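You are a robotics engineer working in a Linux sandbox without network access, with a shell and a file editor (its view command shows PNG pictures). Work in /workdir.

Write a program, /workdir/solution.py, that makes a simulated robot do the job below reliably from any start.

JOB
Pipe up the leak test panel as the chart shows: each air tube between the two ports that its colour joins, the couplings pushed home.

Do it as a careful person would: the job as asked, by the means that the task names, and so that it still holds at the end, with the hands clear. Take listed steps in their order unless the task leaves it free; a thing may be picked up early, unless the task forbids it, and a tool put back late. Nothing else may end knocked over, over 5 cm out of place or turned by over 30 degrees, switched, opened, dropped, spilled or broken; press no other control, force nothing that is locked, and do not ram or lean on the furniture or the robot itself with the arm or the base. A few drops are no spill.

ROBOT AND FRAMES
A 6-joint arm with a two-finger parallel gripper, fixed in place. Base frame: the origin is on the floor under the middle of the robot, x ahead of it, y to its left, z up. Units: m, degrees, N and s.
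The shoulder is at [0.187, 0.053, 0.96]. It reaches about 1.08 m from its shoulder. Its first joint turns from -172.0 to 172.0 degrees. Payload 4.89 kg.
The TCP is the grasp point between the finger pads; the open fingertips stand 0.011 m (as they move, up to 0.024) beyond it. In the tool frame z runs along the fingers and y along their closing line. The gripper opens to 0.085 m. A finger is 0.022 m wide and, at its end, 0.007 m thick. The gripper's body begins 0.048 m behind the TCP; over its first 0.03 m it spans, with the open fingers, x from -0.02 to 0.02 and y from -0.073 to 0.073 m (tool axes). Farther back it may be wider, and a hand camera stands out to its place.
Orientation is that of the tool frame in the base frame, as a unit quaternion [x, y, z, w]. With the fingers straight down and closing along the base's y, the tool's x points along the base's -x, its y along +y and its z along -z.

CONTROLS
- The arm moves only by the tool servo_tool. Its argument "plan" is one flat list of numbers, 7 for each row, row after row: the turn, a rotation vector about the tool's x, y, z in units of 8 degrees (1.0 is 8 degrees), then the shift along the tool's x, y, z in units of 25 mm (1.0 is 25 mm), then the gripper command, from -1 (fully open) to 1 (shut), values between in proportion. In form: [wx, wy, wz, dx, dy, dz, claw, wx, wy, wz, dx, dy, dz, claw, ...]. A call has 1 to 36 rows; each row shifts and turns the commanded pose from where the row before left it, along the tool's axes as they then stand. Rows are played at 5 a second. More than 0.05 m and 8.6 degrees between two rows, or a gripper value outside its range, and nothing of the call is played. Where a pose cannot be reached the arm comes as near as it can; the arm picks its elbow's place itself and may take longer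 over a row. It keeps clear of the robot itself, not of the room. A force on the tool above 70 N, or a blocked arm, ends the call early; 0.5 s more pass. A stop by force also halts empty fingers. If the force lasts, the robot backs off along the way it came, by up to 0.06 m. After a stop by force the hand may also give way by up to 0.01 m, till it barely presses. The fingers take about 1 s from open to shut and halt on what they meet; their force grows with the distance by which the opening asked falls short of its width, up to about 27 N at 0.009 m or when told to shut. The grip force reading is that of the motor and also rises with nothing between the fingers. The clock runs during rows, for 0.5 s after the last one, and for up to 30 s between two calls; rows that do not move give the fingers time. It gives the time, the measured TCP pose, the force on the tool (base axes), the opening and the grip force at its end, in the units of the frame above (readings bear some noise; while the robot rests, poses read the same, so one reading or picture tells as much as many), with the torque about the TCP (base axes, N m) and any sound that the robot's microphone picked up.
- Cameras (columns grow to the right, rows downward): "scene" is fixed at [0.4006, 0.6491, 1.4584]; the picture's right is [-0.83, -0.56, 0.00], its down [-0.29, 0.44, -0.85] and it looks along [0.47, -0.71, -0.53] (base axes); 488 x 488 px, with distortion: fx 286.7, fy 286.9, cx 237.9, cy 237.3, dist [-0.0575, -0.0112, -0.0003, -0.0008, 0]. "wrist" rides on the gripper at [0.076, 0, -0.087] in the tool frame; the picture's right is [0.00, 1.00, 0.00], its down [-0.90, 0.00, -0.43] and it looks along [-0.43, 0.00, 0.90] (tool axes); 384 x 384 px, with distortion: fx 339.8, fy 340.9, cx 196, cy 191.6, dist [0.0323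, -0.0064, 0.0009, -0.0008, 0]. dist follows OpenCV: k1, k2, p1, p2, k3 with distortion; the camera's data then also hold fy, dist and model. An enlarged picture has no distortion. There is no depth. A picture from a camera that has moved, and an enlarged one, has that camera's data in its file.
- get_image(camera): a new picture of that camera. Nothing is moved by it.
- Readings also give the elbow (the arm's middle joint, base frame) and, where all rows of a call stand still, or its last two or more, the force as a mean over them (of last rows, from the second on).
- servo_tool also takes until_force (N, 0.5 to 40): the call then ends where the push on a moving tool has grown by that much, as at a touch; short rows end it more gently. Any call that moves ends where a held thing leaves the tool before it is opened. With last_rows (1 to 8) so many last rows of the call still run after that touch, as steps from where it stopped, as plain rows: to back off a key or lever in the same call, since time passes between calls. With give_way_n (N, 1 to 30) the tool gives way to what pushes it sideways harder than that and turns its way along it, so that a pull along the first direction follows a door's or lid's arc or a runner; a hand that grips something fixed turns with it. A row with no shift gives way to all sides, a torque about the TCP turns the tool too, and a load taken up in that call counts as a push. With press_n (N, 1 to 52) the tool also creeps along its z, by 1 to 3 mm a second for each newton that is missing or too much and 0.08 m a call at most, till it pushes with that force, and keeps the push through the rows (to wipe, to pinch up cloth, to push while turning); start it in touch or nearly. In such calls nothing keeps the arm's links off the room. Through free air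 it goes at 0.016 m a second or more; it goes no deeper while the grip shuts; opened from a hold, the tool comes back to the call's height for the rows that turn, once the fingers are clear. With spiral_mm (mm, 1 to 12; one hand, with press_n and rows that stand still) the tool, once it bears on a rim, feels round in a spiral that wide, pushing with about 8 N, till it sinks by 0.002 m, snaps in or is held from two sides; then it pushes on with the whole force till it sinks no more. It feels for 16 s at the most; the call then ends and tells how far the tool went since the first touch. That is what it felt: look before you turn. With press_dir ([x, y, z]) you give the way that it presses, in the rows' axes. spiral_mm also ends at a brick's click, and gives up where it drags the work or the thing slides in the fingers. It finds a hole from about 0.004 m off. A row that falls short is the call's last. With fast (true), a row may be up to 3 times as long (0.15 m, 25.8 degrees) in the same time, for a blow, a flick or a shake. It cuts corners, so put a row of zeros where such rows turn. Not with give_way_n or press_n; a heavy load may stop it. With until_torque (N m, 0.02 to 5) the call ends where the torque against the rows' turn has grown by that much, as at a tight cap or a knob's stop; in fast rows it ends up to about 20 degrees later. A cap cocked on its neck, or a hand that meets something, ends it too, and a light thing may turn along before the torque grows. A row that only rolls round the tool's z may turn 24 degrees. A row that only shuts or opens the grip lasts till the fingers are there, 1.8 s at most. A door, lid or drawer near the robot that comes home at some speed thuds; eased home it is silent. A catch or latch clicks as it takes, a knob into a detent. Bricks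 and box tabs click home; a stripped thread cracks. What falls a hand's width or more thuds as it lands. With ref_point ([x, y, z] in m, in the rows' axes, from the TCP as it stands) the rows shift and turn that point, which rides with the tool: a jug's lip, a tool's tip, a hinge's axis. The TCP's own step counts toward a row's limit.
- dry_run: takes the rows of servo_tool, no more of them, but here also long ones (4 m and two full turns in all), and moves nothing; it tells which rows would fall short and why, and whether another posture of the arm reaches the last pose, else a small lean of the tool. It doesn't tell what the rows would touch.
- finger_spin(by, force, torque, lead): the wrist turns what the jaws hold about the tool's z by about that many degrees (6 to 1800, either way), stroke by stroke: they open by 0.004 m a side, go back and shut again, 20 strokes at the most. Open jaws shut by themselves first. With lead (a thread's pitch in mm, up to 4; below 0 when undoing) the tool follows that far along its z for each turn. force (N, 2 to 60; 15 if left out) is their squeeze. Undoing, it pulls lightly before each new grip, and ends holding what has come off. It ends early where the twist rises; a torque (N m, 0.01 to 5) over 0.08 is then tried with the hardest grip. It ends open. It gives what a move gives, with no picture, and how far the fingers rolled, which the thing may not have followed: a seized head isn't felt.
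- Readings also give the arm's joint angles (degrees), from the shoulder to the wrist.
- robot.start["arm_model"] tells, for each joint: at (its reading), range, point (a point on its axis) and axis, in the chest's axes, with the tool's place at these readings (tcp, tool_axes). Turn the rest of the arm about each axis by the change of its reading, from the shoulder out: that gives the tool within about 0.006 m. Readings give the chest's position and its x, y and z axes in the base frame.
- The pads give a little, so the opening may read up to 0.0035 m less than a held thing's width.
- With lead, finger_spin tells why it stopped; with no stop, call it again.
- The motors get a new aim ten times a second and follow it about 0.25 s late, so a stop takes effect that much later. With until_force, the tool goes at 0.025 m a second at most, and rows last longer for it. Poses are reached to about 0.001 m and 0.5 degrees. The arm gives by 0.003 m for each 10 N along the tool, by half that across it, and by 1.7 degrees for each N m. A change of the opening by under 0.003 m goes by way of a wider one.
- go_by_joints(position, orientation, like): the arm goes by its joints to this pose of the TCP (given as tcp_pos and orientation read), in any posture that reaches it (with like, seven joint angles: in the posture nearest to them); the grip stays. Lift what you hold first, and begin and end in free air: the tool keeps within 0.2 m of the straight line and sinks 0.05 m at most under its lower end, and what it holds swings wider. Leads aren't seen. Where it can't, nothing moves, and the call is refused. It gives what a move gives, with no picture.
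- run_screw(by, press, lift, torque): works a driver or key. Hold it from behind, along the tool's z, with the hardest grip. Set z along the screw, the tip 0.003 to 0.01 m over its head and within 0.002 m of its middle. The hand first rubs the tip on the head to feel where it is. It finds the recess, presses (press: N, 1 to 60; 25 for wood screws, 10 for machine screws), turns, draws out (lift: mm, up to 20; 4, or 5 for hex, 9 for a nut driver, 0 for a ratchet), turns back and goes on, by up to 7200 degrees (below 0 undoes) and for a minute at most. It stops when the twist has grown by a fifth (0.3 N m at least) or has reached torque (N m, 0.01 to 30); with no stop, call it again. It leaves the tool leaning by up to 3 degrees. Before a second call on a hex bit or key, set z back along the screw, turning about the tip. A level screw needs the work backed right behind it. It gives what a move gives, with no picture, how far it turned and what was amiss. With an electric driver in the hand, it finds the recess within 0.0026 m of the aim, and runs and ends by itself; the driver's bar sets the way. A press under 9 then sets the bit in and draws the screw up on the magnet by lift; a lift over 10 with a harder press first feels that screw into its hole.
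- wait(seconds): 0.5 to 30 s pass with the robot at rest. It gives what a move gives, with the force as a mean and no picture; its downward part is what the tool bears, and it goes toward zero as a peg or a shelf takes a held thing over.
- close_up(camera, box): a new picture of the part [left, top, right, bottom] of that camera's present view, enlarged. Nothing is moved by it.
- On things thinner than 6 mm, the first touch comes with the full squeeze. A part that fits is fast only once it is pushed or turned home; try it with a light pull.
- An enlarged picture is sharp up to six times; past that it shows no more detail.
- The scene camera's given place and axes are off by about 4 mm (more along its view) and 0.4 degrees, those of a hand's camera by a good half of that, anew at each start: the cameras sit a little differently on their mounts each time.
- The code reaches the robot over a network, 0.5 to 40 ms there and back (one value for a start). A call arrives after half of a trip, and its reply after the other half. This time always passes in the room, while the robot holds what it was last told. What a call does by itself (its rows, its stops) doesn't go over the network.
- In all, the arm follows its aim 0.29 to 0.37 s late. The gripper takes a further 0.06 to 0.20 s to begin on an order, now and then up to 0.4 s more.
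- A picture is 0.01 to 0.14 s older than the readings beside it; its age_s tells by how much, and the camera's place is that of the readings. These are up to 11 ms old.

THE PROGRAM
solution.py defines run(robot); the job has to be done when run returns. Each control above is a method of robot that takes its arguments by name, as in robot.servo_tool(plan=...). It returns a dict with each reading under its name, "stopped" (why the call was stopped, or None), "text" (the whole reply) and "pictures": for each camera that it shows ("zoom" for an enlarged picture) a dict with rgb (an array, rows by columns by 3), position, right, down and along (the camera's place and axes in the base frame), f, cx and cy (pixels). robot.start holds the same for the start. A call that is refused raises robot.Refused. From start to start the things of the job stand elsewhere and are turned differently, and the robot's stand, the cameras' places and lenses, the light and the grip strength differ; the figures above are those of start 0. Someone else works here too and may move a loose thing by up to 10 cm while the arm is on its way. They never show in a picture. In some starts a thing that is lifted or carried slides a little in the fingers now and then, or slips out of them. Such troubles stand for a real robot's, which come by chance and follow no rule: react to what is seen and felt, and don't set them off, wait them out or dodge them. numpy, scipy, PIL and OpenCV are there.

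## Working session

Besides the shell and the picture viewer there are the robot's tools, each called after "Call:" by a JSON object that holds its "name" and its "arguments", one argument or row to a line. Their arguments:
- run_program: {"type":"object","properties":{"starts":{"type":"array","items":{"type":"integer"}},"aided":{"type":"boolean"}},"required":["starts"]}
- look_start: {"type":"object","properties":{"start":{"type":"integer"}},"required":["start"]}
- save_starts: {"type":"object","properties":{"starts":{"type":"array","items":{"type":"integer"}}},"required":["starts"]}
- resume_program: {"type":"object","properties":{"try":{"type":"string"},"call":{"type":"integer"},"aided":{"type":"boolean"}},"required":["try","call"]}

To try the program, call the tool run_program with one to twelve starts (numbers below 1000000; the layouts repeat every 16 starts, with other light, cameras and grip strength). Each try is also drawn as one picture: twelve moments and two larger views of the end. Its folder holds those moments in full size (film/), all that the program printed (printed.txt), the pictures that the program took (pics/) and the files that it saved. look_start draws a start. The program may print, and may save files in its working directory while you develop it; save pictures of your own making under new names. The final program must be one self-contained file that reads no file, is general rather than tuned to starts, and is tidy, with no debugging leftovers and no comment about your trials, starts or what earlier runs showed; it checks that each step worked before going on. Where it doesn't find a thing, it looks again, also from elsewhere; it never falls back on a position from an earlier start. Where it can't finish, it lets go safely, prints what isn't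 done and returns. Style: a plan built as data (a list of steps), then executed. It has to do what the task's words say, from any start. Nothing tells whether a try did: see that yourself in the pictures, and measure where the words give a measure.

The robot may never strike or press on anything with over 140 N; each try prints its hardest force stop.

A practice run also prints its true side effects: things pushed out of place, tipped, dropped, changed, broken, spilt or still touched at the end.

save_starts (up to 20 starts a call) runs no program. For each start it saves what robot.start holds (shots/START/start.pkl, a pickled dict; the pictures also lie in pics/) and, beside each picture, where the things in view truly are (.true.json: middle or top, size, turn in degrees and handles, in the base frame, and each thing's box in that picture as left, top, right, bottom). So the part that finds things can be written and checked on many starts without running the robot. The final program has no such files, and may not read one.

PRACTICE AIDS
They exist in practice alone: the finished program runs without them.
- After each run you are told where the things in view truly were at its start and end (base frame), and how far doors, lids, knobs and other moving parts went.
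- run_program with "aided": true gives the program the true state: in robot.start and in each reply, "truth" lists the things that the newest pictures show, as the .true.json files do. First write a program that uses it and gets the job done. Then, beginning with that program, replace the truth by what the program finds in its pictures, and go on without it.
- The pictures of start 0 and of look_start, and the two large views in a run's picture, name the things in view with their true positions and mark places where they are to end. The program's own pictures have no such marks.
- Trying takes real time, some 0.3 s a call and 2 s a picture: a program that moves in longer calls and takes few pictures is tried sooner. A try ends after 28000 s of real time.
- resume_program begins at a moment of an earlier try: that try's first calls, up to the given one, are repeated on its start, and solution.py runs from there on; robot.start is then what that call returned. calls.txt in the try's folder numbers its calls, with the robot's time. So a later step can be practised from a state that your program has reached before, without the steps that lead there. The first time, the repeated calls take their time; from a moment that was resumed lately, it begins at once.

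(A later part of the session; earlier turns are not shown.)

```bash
    robot = Spy(robot)  # DEV
    arm = Arm(robot)
    if RESUME: return resume(arm)  # DEV
    ports = survey_panel(arm)
    plan = build_plan(read_chart(arm, ports))
    job = Job(arm, plan)
    job.execute()
    arm.move((-0.3, 0, 0.3), hand_axes(0, 10))
    print("done", sum(step.done for step in plan), "setbacks", {COLOURS[c]: n for c, n in job.setbacks.items() if n})
E
cat >> dev/log.py <<'E'
BIAS=np.zeros(3)
RESUME=None
def describe(g,k):
    rel=np.degrees(np.arcsin(g.axes[:,2]@k.axis))
    return 'G(c%.1f p%d off%d sl%d gap%d/%d %s)'%(g.cost,round(rel),round((g.tip-k.middle)@k.axis*1000),round((g.landing-g.tip)@k.axis*1000),g.landing_gap*1000,g.gap*1000,'' if g.plugs else 'RELOC')
def checkpoint(job):
    a=job.arm
    st=dict(origin=a.origin.tolist(),frame=a.frame.tolist(),mount=a.mount.tolist(),plan=[(s.colour,float(s.port),float(s.other_port),bool(s.done)) for s in job.plan])
    print(a.robot.calls,repr(st),file=open('states.txt','a'))
    log('CP',a.robot.calls)
def resume(arm):
    arm.set_frame(np.array(RESUME['origin']),np.array(RESUME['frame'])); arm.mount=np.array(RESUME['mount'])
    arm.gap=arm.reply['finger_gap']
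    job=Job(arm,[Step(*s) for s in RESUME['plan']])
    if 'experiment' in globals(): return experiment(job)
    job.execute()
    print("done", sum(step.done for step in job.plan), "setbacks", {COLOURS[c]: n for c, n in job.setbacks.items() if n})
E
cat > build.sh <<'E'
#!/bin/bash
# ./build.sh dev -> with logging;  ./build.sh resume RUN CALL [extra.py];  ./build.sh -> final
cd /workdir
if [ "$1" = dev ]; then cat src/*.py dev/log.py > solution.py
elif [ "$1" = resume ]; then cat src/*.py dev/log.py $4 > solution.py; echo "RESUME=$(grep "^$3 " runs/$2/states.txt | cut -d' ' -f2-)" >> solution.py
else cat src/*.py | grep -v '# DEV$' > solution.py; fi
python3 -c "import ast;ast.parse(open('/workdir/solution.py').read())"
E
cat > dev/s.sh <<'E'
#!/bin/bash
# compact log: dev/s.sh RUN [all]
grep -v '^loose' /workdir/runs/$1/log.txt | sed 's/np.float64//g' | awk '/^CP/{printf "\n"} /^seated/{if(!s)printf "\n"; s=1} {printf "%s | ", $0} END{print ""}' | sed -E 's/hover ([0-9.]+) \[[^]]*\]/hov \1/; s/\[ +/[/g; s/ +/ /g; s/False/F/g; s/True/T/g; s/ \| STEP//'
E
chmod +x dev/s.sh; ./build.sh dev; cd dev; cat > t6.py <<'E'
from off import *
import time
np.set_printoptions(precision=1,suppress=True)
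def describe(g,k):
    rel=np.degrees(np.arcsin(g.axes[:,2]@k.axis))
    return 'G(c%.1f p%d off%d sl%d gap%d/%d %s)'%(g.cost,round(rel),round((g.tip-k.middle)@k.axis*1000),round((g.landing-g.tip)@k.axis*1000),g.landing_gap*1000,g.gap*1000,'' if g.plugs else 'RELOC')
for run,n,col in [('010_start0',157,6),('010_start0',173,3),('010_start5',168,0),('010_start5',238,0),('010_start5',63,5),('010_start0',146,0),('010_start1',154,0)]:
    V=[lv(glob.glob('../runs/%s/v%03d*'%(run,i))[0]) for i in range(n,n+3)]
    for k in find_couplings(V,col):
        t=time.time()
        cloud=strangers(k,*tube_cloud(V,k.middle,0.08))
        G=list(islice(rank_grasps(coupling_grasps(k),cloud,Fixture(0.38,[-0.02,0.042])),3))
        print(run,n,k.middle*1000,round(k.yaw),round(k.tilt),len(cloud),[describe(g,k) for g in G],G and round(draw_back(k,G[0],cloud),3),round(time.time()-t,1))
E
python3 t6.py
```

```text
010_start0 157 [-70.2   6.2  12.8] -102 -20 3521 [] [] 0.7
010_start0 173 [-135.2 -167.7    7.1] 58 -1 1762 ['G(c7.1 p20 off0 sl32 gap20/20 )', 'G(c7.1 p20 off0 sl32 gap20/20 )', 'G(c7.4 p20 off0 sl32 gap26/26 )'] 0 0.3
010_start0 173 [-124.2 -183.     7.9] 26 6 2412 ['G(c15.9 p20 off0 sl45 gap3/20 )', 'G(c15.9 p20 off0 sl45 gap3/26 )', 'G(c16.6 p20 off0 sl45 gap3/20 )'] 0 1.3
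010_start5 168 [-153.1  238.6    7. ] 73 -3 1550 ['G(c10.4 p20 off-4 sl-34 gap20/20 )', 'G(c11.1 p20 off-4 sl-34 gap26/26 )', 'G(c11.1 p20 off-4 sl-34 gap26/26 )'] 0.055 0.5
010_start5 238 [-137.3  232.8    8.2] 90 -7 1524 ['G(c12.6 p20 off0 sl-48 gap20/20 )', 'G(c12.6 p20 off0 sl-48 gap20/20 )', 'G(c14.1 p20 off0 sl-48 gap26/26 )'] 0.045 1.3
010_start5 63 [-126.2 -167.2    6.6] 58 0 3422 ['G(c21.7 p-20 off8 sl60 gap3/26 RELOC)', 'G(c22.0 p-20 off8 sl60 gap3/20 RELOC)', 'G(c22.0 p20 off0 sl60 gap3/26 )'] 0 3.7
010_start0 146 [-169.7  217.     6.7] 98 -1 683 ['G(c4.2 p20 off0 sl-22 gap20/20 )', 'G(c4.2 p20 off0 sl-22 gap20/20 )', 'G(c4.5 p20 off0 sl-22 gap26/26 )'] 0.014 0.1
010_start1 154 [-152.7  309.8    7.1] 18 -1 1939 ['G(c5.5 p20 off0 sl0 gap20/20 )', 'G(c5.6 p20 off0 sl0 gap20/20 )', 'G(c5.6 p20 off0 sl0 gap26/26 )'] 0 0.2
010_start1 154 [-134.6  261.3    7. ] 20 -1 2131 ['G(c7.4 p20 off0 sl12 gap20/20 )', 'G(c7.8 p20 off0 sl12 gap20/20 )', 'G(c8.0 p20 off0 sl22 gap20/20 )'] 0 0.3
```

Call:
{"name": "run_program", "arguments": {
  "starts": [0,5,14,4,6,7],
  "aided": true
}}

```text
start 0: the program ran to its end; ended at 3293 s after 2423 calls; force stops 0; side effects: none; picture: runs/011_start0/film.png
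truly, at the start (base frame, m): blue air tube middle [0.606, 0.112, 0.743]; blue coupling middle [0.694, 0.173, 0.747], turned -68.0 degrees; blue coupling middle [0.711, 0.13, 0.747], turned -68.0 degrees; black air tube middle [0.627, -0.091, 0.744]; red air tube middle [0.542, 0.295, 0.743]; red coupling middle [0.647, 0.282, 0.747], turned -110.0 degrees; red coupling middle [0.632, 0.239, 0.747], turned -110.0 degrees; green air tube middle [0.524, -0.207, 0.745]; green coupling middle [0.625, -0.171, 0.747], turned -80.0 degrees; green coupling middle [0.63, -0.217, 0.747], turned -83.0 degrees; yellow air tube middle [0.603, -0.025, 0.745]; yellow coupling middle [0.678, 0.05, 0.747], turned -57.0 degrees; yellow coupling middle [0.703, 0.009, 0.747], turned -61.0 degrees; orange air tube middle [0.608, -0.382, 0.743]; orange coupling middle [0.712, -0.358, 0.747], turned -90.0 degrees; orange coupling middle [0.712, -0.404, 0.747], turned -90.0 degrees
truly, at the end (base frame, m): blue air tube middle [0.671, 0.165, 0.764]; blue coupling middle [0.765, 0.246, 0.786], turned -90.0 degrees; blue coupling middle [0.765, 0.082, 0.786], turned -90.0 degrees; black air tube middle [0.714, 0.105, 0.78]; black coupling middle [0.764, 0.144, 0.786], turned -89.0 degrees; black coupling middle [0.764, 0.205, 0.786], turned -87.0 degrees; red air tube middle [0.714, -0.042, 0.761]; red coupling middle [0.765, -0.1, 0.786], turned -91.0 degrees; red coupling middle [0.765, 0.042, 0.786], turned -90.0 degrees; green air tube middle [0.702, -0.097, 0.787]; green coupling middle [0.765, 0.002, 0.786], turned 90.0 degrees; green coupling middle [0.765, -0.14, 0.786], turned -90.0 degrees; yellow air tube middle [0.711, -0.07, 0.775]; yellow coupling middle [0.765, -0.201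, 0.786], turned 88.0 degrees; yellow coupling middle [0.72, -0.057, 0.754], turned 58.0 degrees; orange air tube middle [0.681, -0.324, 0.761]
done 13 setbacks {'orange': 1, 'purple': 4, 'green': 7, 'yellow': 18}

start 5: the program ran to its end; ended at 1588 s after 1074 calls; force stops 0; side effects: none; picture: runs/011_start5/film.png
truly, at the start (base frame, m): blue air tube middle [0.594, 0.172, 0.743]; blue coupling middle [0.698, 0.196, 0.747], turned -89.0 degrees; blue coupling middle [0.698, 0.15, 0.747], turned -89.0 degrees; black air tube middle [0.546, -0.067, 0.743]; black coupling middle [0.639, -0.014, 0.747], turned -73.0 degrees; black coupling middle [0.653, -0.058, 0.747], turned -73.0 degrees; red air tube middle [0.458, 0.155, 0.743]; red coupling middle [0.562, 0.176, 0.747], turned -91.0 degrees; red coupling middle [0.561, 0.13, 0.747], turned -91.0 degrees; green air tube middle [0.546, -0.184, 0.747]; green coupling middle [0.629, -0.13, 0.747], turned -57.0 degrees; green coupling middle [0.655, -0.168, 0.747], turned -57.0 degrees; yellow air tube middle [0.61, 0.063, 0.743]; yellow coupling middle [0.705, 0.111, 0.747], turned -76.0 degrees; yellow coupling middle [0.716, 0.066, 0.747], turned -76.0 degrees; orange air tube middle [0.574, -0.289, 0.743]
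truly, at the end (base frame, m): blue air tube middle [0.671, 0.218, 0.766]; blue coupling middle [0.765, 0.296, 0.786], turned -90.0 degrees; blue coupling middle [0.765, 0.132, 0.786], turned -91.0 degrees; black air tube middle [0.673, 0.246, 0.772]; black coupling middle [0.765, 0.194, 0.786], turned -91.0 degrees; black coupling middle [0.765, 0.256, 0.786], turned -91.0 degrees; red air tube middle [0.669, 0.019, 0.767]; red coupling middle [0.765, 0.092, 0.787], turned -89.0 degrees; red coupling middle [0.765, -0.05, 0.786], turned -90.0 degrees; green air tube middle [0.671, -0.007, 0.766]; green coupling middle [0.765, 0.052, 0.786], turned -90.0 degrees; green coupling middle [0.765, -0.09, 0.785], turned -90.0 degrees; yellow air tube middle [0.671, -0.07, 0.764]; yellow coupling middle [0.765, 0.012, 0.786], turned -91.0 degrees; yellow coupling middle [0.765, -0.152, 0.785], turned -89.0 degrees; orange air tube middle [0.672, -0.278, 0.764]
done 14 setbacks {'purple': 1, 'blue': 1, 'red': 4}

start 14: the program ran to its end; ended at 1964 s after 1229 calls; force stops 0; side effects: none; picture: runs/011_start14/film.png
truly, at the start (base frame, m): blue air tube middle [0.754, 0.092, 0.743]; blue coupling middle [0.861, 0.086, 0.747], turned -105.0 degrees; blue coupling middle [0.848, 0.042, 0.747], turned -105.0 degrees; black air tube middle [0.711, -0.122, 0.743]; black coupling middle [0.812, -0.114, 0.747], turned -98.0 degrees; black coupling middle [0.817, -0.146, 0.747], turned -94.0 degrees; red air tube middle [0.769, 0.189, 0.743]; red coupling middle [0.87, 0.223, 0.747], turned -84.0 degrees; red coupling middle [0.875, 0.177, 0.747], turned -84.0 degrees; green air tube middle [0.731, -0.228, 0.743]; green coupling middle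 [0.837, -0.218, 0.747], turned -97.0 degrees; green coupling middle [0.832, -0.264, 0.747], turned -97.0 degrees; yellow air tube middle [0.775, -0.112, 0.746]; yellow coupling middle [0.869, -0.062, 0.747], turned -77.0 degrees; yellow coupling middle [0.881, -0.107, 0.747], turned -74.0 degrees; orange air tube middle [0.639, -0.397, 0.744]
truly, at the end (base frame, m): blue air tube middle [0.838, 0.086, 0.779]; blue coupling middle [0.915, 0.195, 0.786], turned -88.0 degrees; blue coupling middle [0.915, 0.032, 0.786], turned -90.0 degrees; black air tube middle [0.84, 0.071, 0.768]; black coupling middle [0.915, 0.094, 0.786], turned -90.0 degrees; black coupling middle [0.914, 0.155, 0.786], turned -89.0 degrees; red air tube middle [0.855, -0.034, 0.783]; red coupling middle [0.915, -0.008, 0.786], turned -90.0 degrees; red coupling middle [0.915, -0.15, 0.786], turned 90.0 degrees; green air tube middle [0.823, -0.127, 0.764]; green coupling middle [0.915, -0.048, 0.786], turned -90.0 degrees; green coupling middle [0.915, -0.19, 0.786], turned -90.0 degrees; yellow air tube middle [0.827, -0.157, 0.762]; yellow coupling middle [0.915, -0.088, 0.786], turned -89.0 degrees; yellow coupling middle [0.915, -0.252, 0.786], turned 93.0 degrees; orange air tube middle [0.865, -0.359, 0.78]
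done 14 setbacks {'yellow': 8}

start 4: the program ran to its end; ended at 1460 s after 918 calls; force stops 0; side effects: none; picture: runs/011_start4/film.png
truly, at the start (base frame, m): blue air tube middle [0.688, 0.226, 0.743]; blue coupling middle [0.794, 0.221, 0.747], turned -105.0 degrees; blue coupling middle [0.782, 0.177, 0.747], turned -105.0 degrees; black air tube middle [0.701, 0.027, 0.743]; black coupling middle [0.797, -0.019, 0.747], turned -128.0 degrees; black coupling middle [0.768, -0.055, 0.747], turned -128.0 degrees; red air tube middle [0.687, 0.328, 0.743]; red coupling middle [0.79, 0.303, 0.747], turned -91.0 degrees; green air tube middle [0.72, -0.112, 0.743]; green coupling middle [0.826, -0.098, 0.747], turned -95.0 degrees; green coupling middle [0.822, -0.144, 0.747], turned -95.0 degrees; yellow air tube middle [0.698, 0.114, 0.743]; yellow coupling middle [0.802, 0.134, 0.747], turned -90.0 degrees; yellow coupling middle [0.802, 0.088, 0.747], turned -91.0 degrees; orange air tube middle [0.682, -0.354, 0.743]; orange coupling middle [0.785, -0.328, 0.747], turned -89.0 degrees
truly, at the end (base frame, m): blue air tube middle [0.77, 0.213, 0.768]; blue coupling middle [0.865, 0.296, 0.787], turned -89.0 degrees; blue coupling middle [0.865, 0.132, 0.786], turned -90.0 degrees; black air tube middle [0.77, 0.227, 0.765]; black coupling middle [0.865, 0.194, 0.786], turned -90.0 degrees; black coupling middle [0.865, 0.256, 0.786], turned -89.0 degrees; red air tube middle [0.786, 0.017, 0.768]; red coupling middle [0.865, -0.05, 0.786], turned -90.0 degrees; red coupling middle [0.865, 0.092, 0.786], turned -90.0 degrees; green air tube middle [0.768, -0.02, 0.764]; green coupling middle [0.865, 0.052, 0.785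], turned -90.0 degrees; green coupling middle [0.865, -0.09, 0.786], turned -90.0 degrees; yellow air tube middle [0.771, -0.071, 0.767]; yellow coupling middle [0.865, 0.012, 0.786], turned -90.0 degrees; yellow coupling middle [0.865, -0.152, 0.786], turned -90.0 degrees; orange air tube middle [0.771, -0.276, 0.765]
done 14 setbacks {'purple': 1, 'orange': 1}

start 6: the program ran to its end; ended at 1419 s after 870 calls; force stops 0; side effects: none; picture: runs/011_start6/film.png
truly, at the start (base frame, m): blue air tube middle [0.628, 0.092, 0.743]; blue coupling middle [0.732, 0.118, 0.747], turned -88.0 degrees; blue coupling middle [0.733, 0.072, 0.747], turned -88.0 degrees; black air tube middle [0.613, -0.158, 0.743]; black coupling middle [0.715, -0.127, 0.747], turned -86.0 degrees; black coupling middle [0.719, -0.173, 0.747], turned -87.0 degrees; red air tube middle [0.508, 0.19, 0.743]; red coupling middle [0.614, 0.193, 0.747], turned -101.0 degrees; red coupling middle [0.605, 0.147, 0.747], turned -101.0 degrees; green air tube middle [0.556, -0.226, 0.743]; green coupling middle [0.655, -0.187, 0.747], turned -82.0 degrees; green coupling middle [0.662, -0.232, 0.747], turned -81.0 degrees; yellow air tube middle [0.573, -0.065, 0.743]; yellow coupling middle [0.667, -0.014, 0.747], turned -74.0 degrees; yellow coupling middle [0.679, -0.058, 0.747], turned -74.0 degrees; orange air tube middle [0.617, -0.466, 0.743]
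truly, at the end (base frame, m): blue air tube middle [0.671, 0.113, 0.765]; blue coupling middle [0.765, 0.196, 0.786], turned -90.0 degrees; blue coupling middle [0.765, 0.032, 0.786], turned -90.0 degrees; black air tube middle [0.673, 0.135, 0.767]; black coupling middle [0.765, 0.094, 0.786], turned -90.0 degrees; black coupling middle [0.765, 0.156, 0.786], turned -91.0 degrees; red air tube middle [0.686, -0.082, 0.768]; red coupling middle [0.765, -0.15, 0.786], turned -90.0 degrees; red coupling middle [0.765, -0.008, 0.786], turned -90.0 degrees; green air tube middle [0.669, -0.12, 0.764]; green coupling middle [0.765, -0.048, 0.786], turned -90.0 degrees; green coupling middle [0.765, -0.19, 0.786], turned -90.0 degrees; yellow air tube middle [0.671, -0.171, 0.768]; yellow coupling middle [0.765, -0.088, 0.786], turned -90.0 degrees; yellow coupling middle [0.765, -0.252, 0.786], turned -90.0 degrees; orange air tube middle [0.671, -0.375, 0.765]
done 14 setbacks {'black': 1}

start 7: the program ran to its end; ended at 2178 s after 1434 calls; force stops 0; side effects: none; picture: runs/011_start7/film.png
truly, at the start (base frame, m): blue air tube middle [0.674, 0.246, 0.744]; blue coupling middle [0.779, 0.266, 0.747], turned -95.0 degrees; blue coupling middle [0.775, 0.22, 0.747], turned -95.0 degrees; black air tube middle [0.668, 0.043, 0.743]; black coupling middle [0.773, 0.064, 0.747], turned -91.0 degrees; black coupling middle [0.772, 0.018, 0.747], turned -91.0 degrees; red air tube middle [0.534, 0.294, 0.743]; red coupling middle [0.634, 0.331, 0.747], turned -83.0 degrees; red coupling middle [0.64, 0.285, 0.747], turned -83.0 degrees; green air tube middle [0.626, -0.124, 0.743]; green coupling middle [0.711, -0.058, 0.747],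 turned -65.0 degrees; green coupling middle [0.729, -0.101, 0.747], turned -65.0 degrees; yellow air tube middle [0.634, 0.18, 0.743]; yellow coupling middle [0.736, 0.15, 0.747], turned -119.0 degrees; yellow coupling middle [0.714, 0.11, 0.747], turned -119.0 degrees; orange air tube middle [0.618, -0.291, 0.743]
truly, at the end (base frame, m): blue air tube middle [0.72, 0.261, 0.763]; blue coupling middle [0.815, 0.346, 0.785], turned -91.0 degrees; blue coupling middle [0.815, 0.182, 0.786], turned -90.0 degrees; black air tube middle [0.714, 0.273, 0.766]; black coupling middle [0.815, 0.306, 0.786], turned -90.0 degrees; black coupling middle [0.815, 0.244, 0.786], turned -90.0 degrees; red air tube middle [0.748, 0.07, 0.767]; red coupling middle [0.815, 0.0, 0.786], turned -91.0 degrees; red coupling middle [0.815, 0.142, 0.786], turned -90.0 degrees; green air tube middle [0.755, 0.058, 0.775]; green coupling middle [0.815, 0.102, 0.786], turned -90.0 degrees; green coupling middle [0.814, -0.039, 0.786], turned -92.0 degrees; yellow air tube middle [0.765, 0.024, 0.791]; yellow coupling middle [0.812, 0.062, 0.786], turned -91.0 degrees; yellow coupling middle [0.814, -0.101, 0.786], turned -93.0 degrees; orange air tube middle [0.72, -0.226, 0.769]
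done 14 setbacks {'green': 11, 'orange': 1}
```

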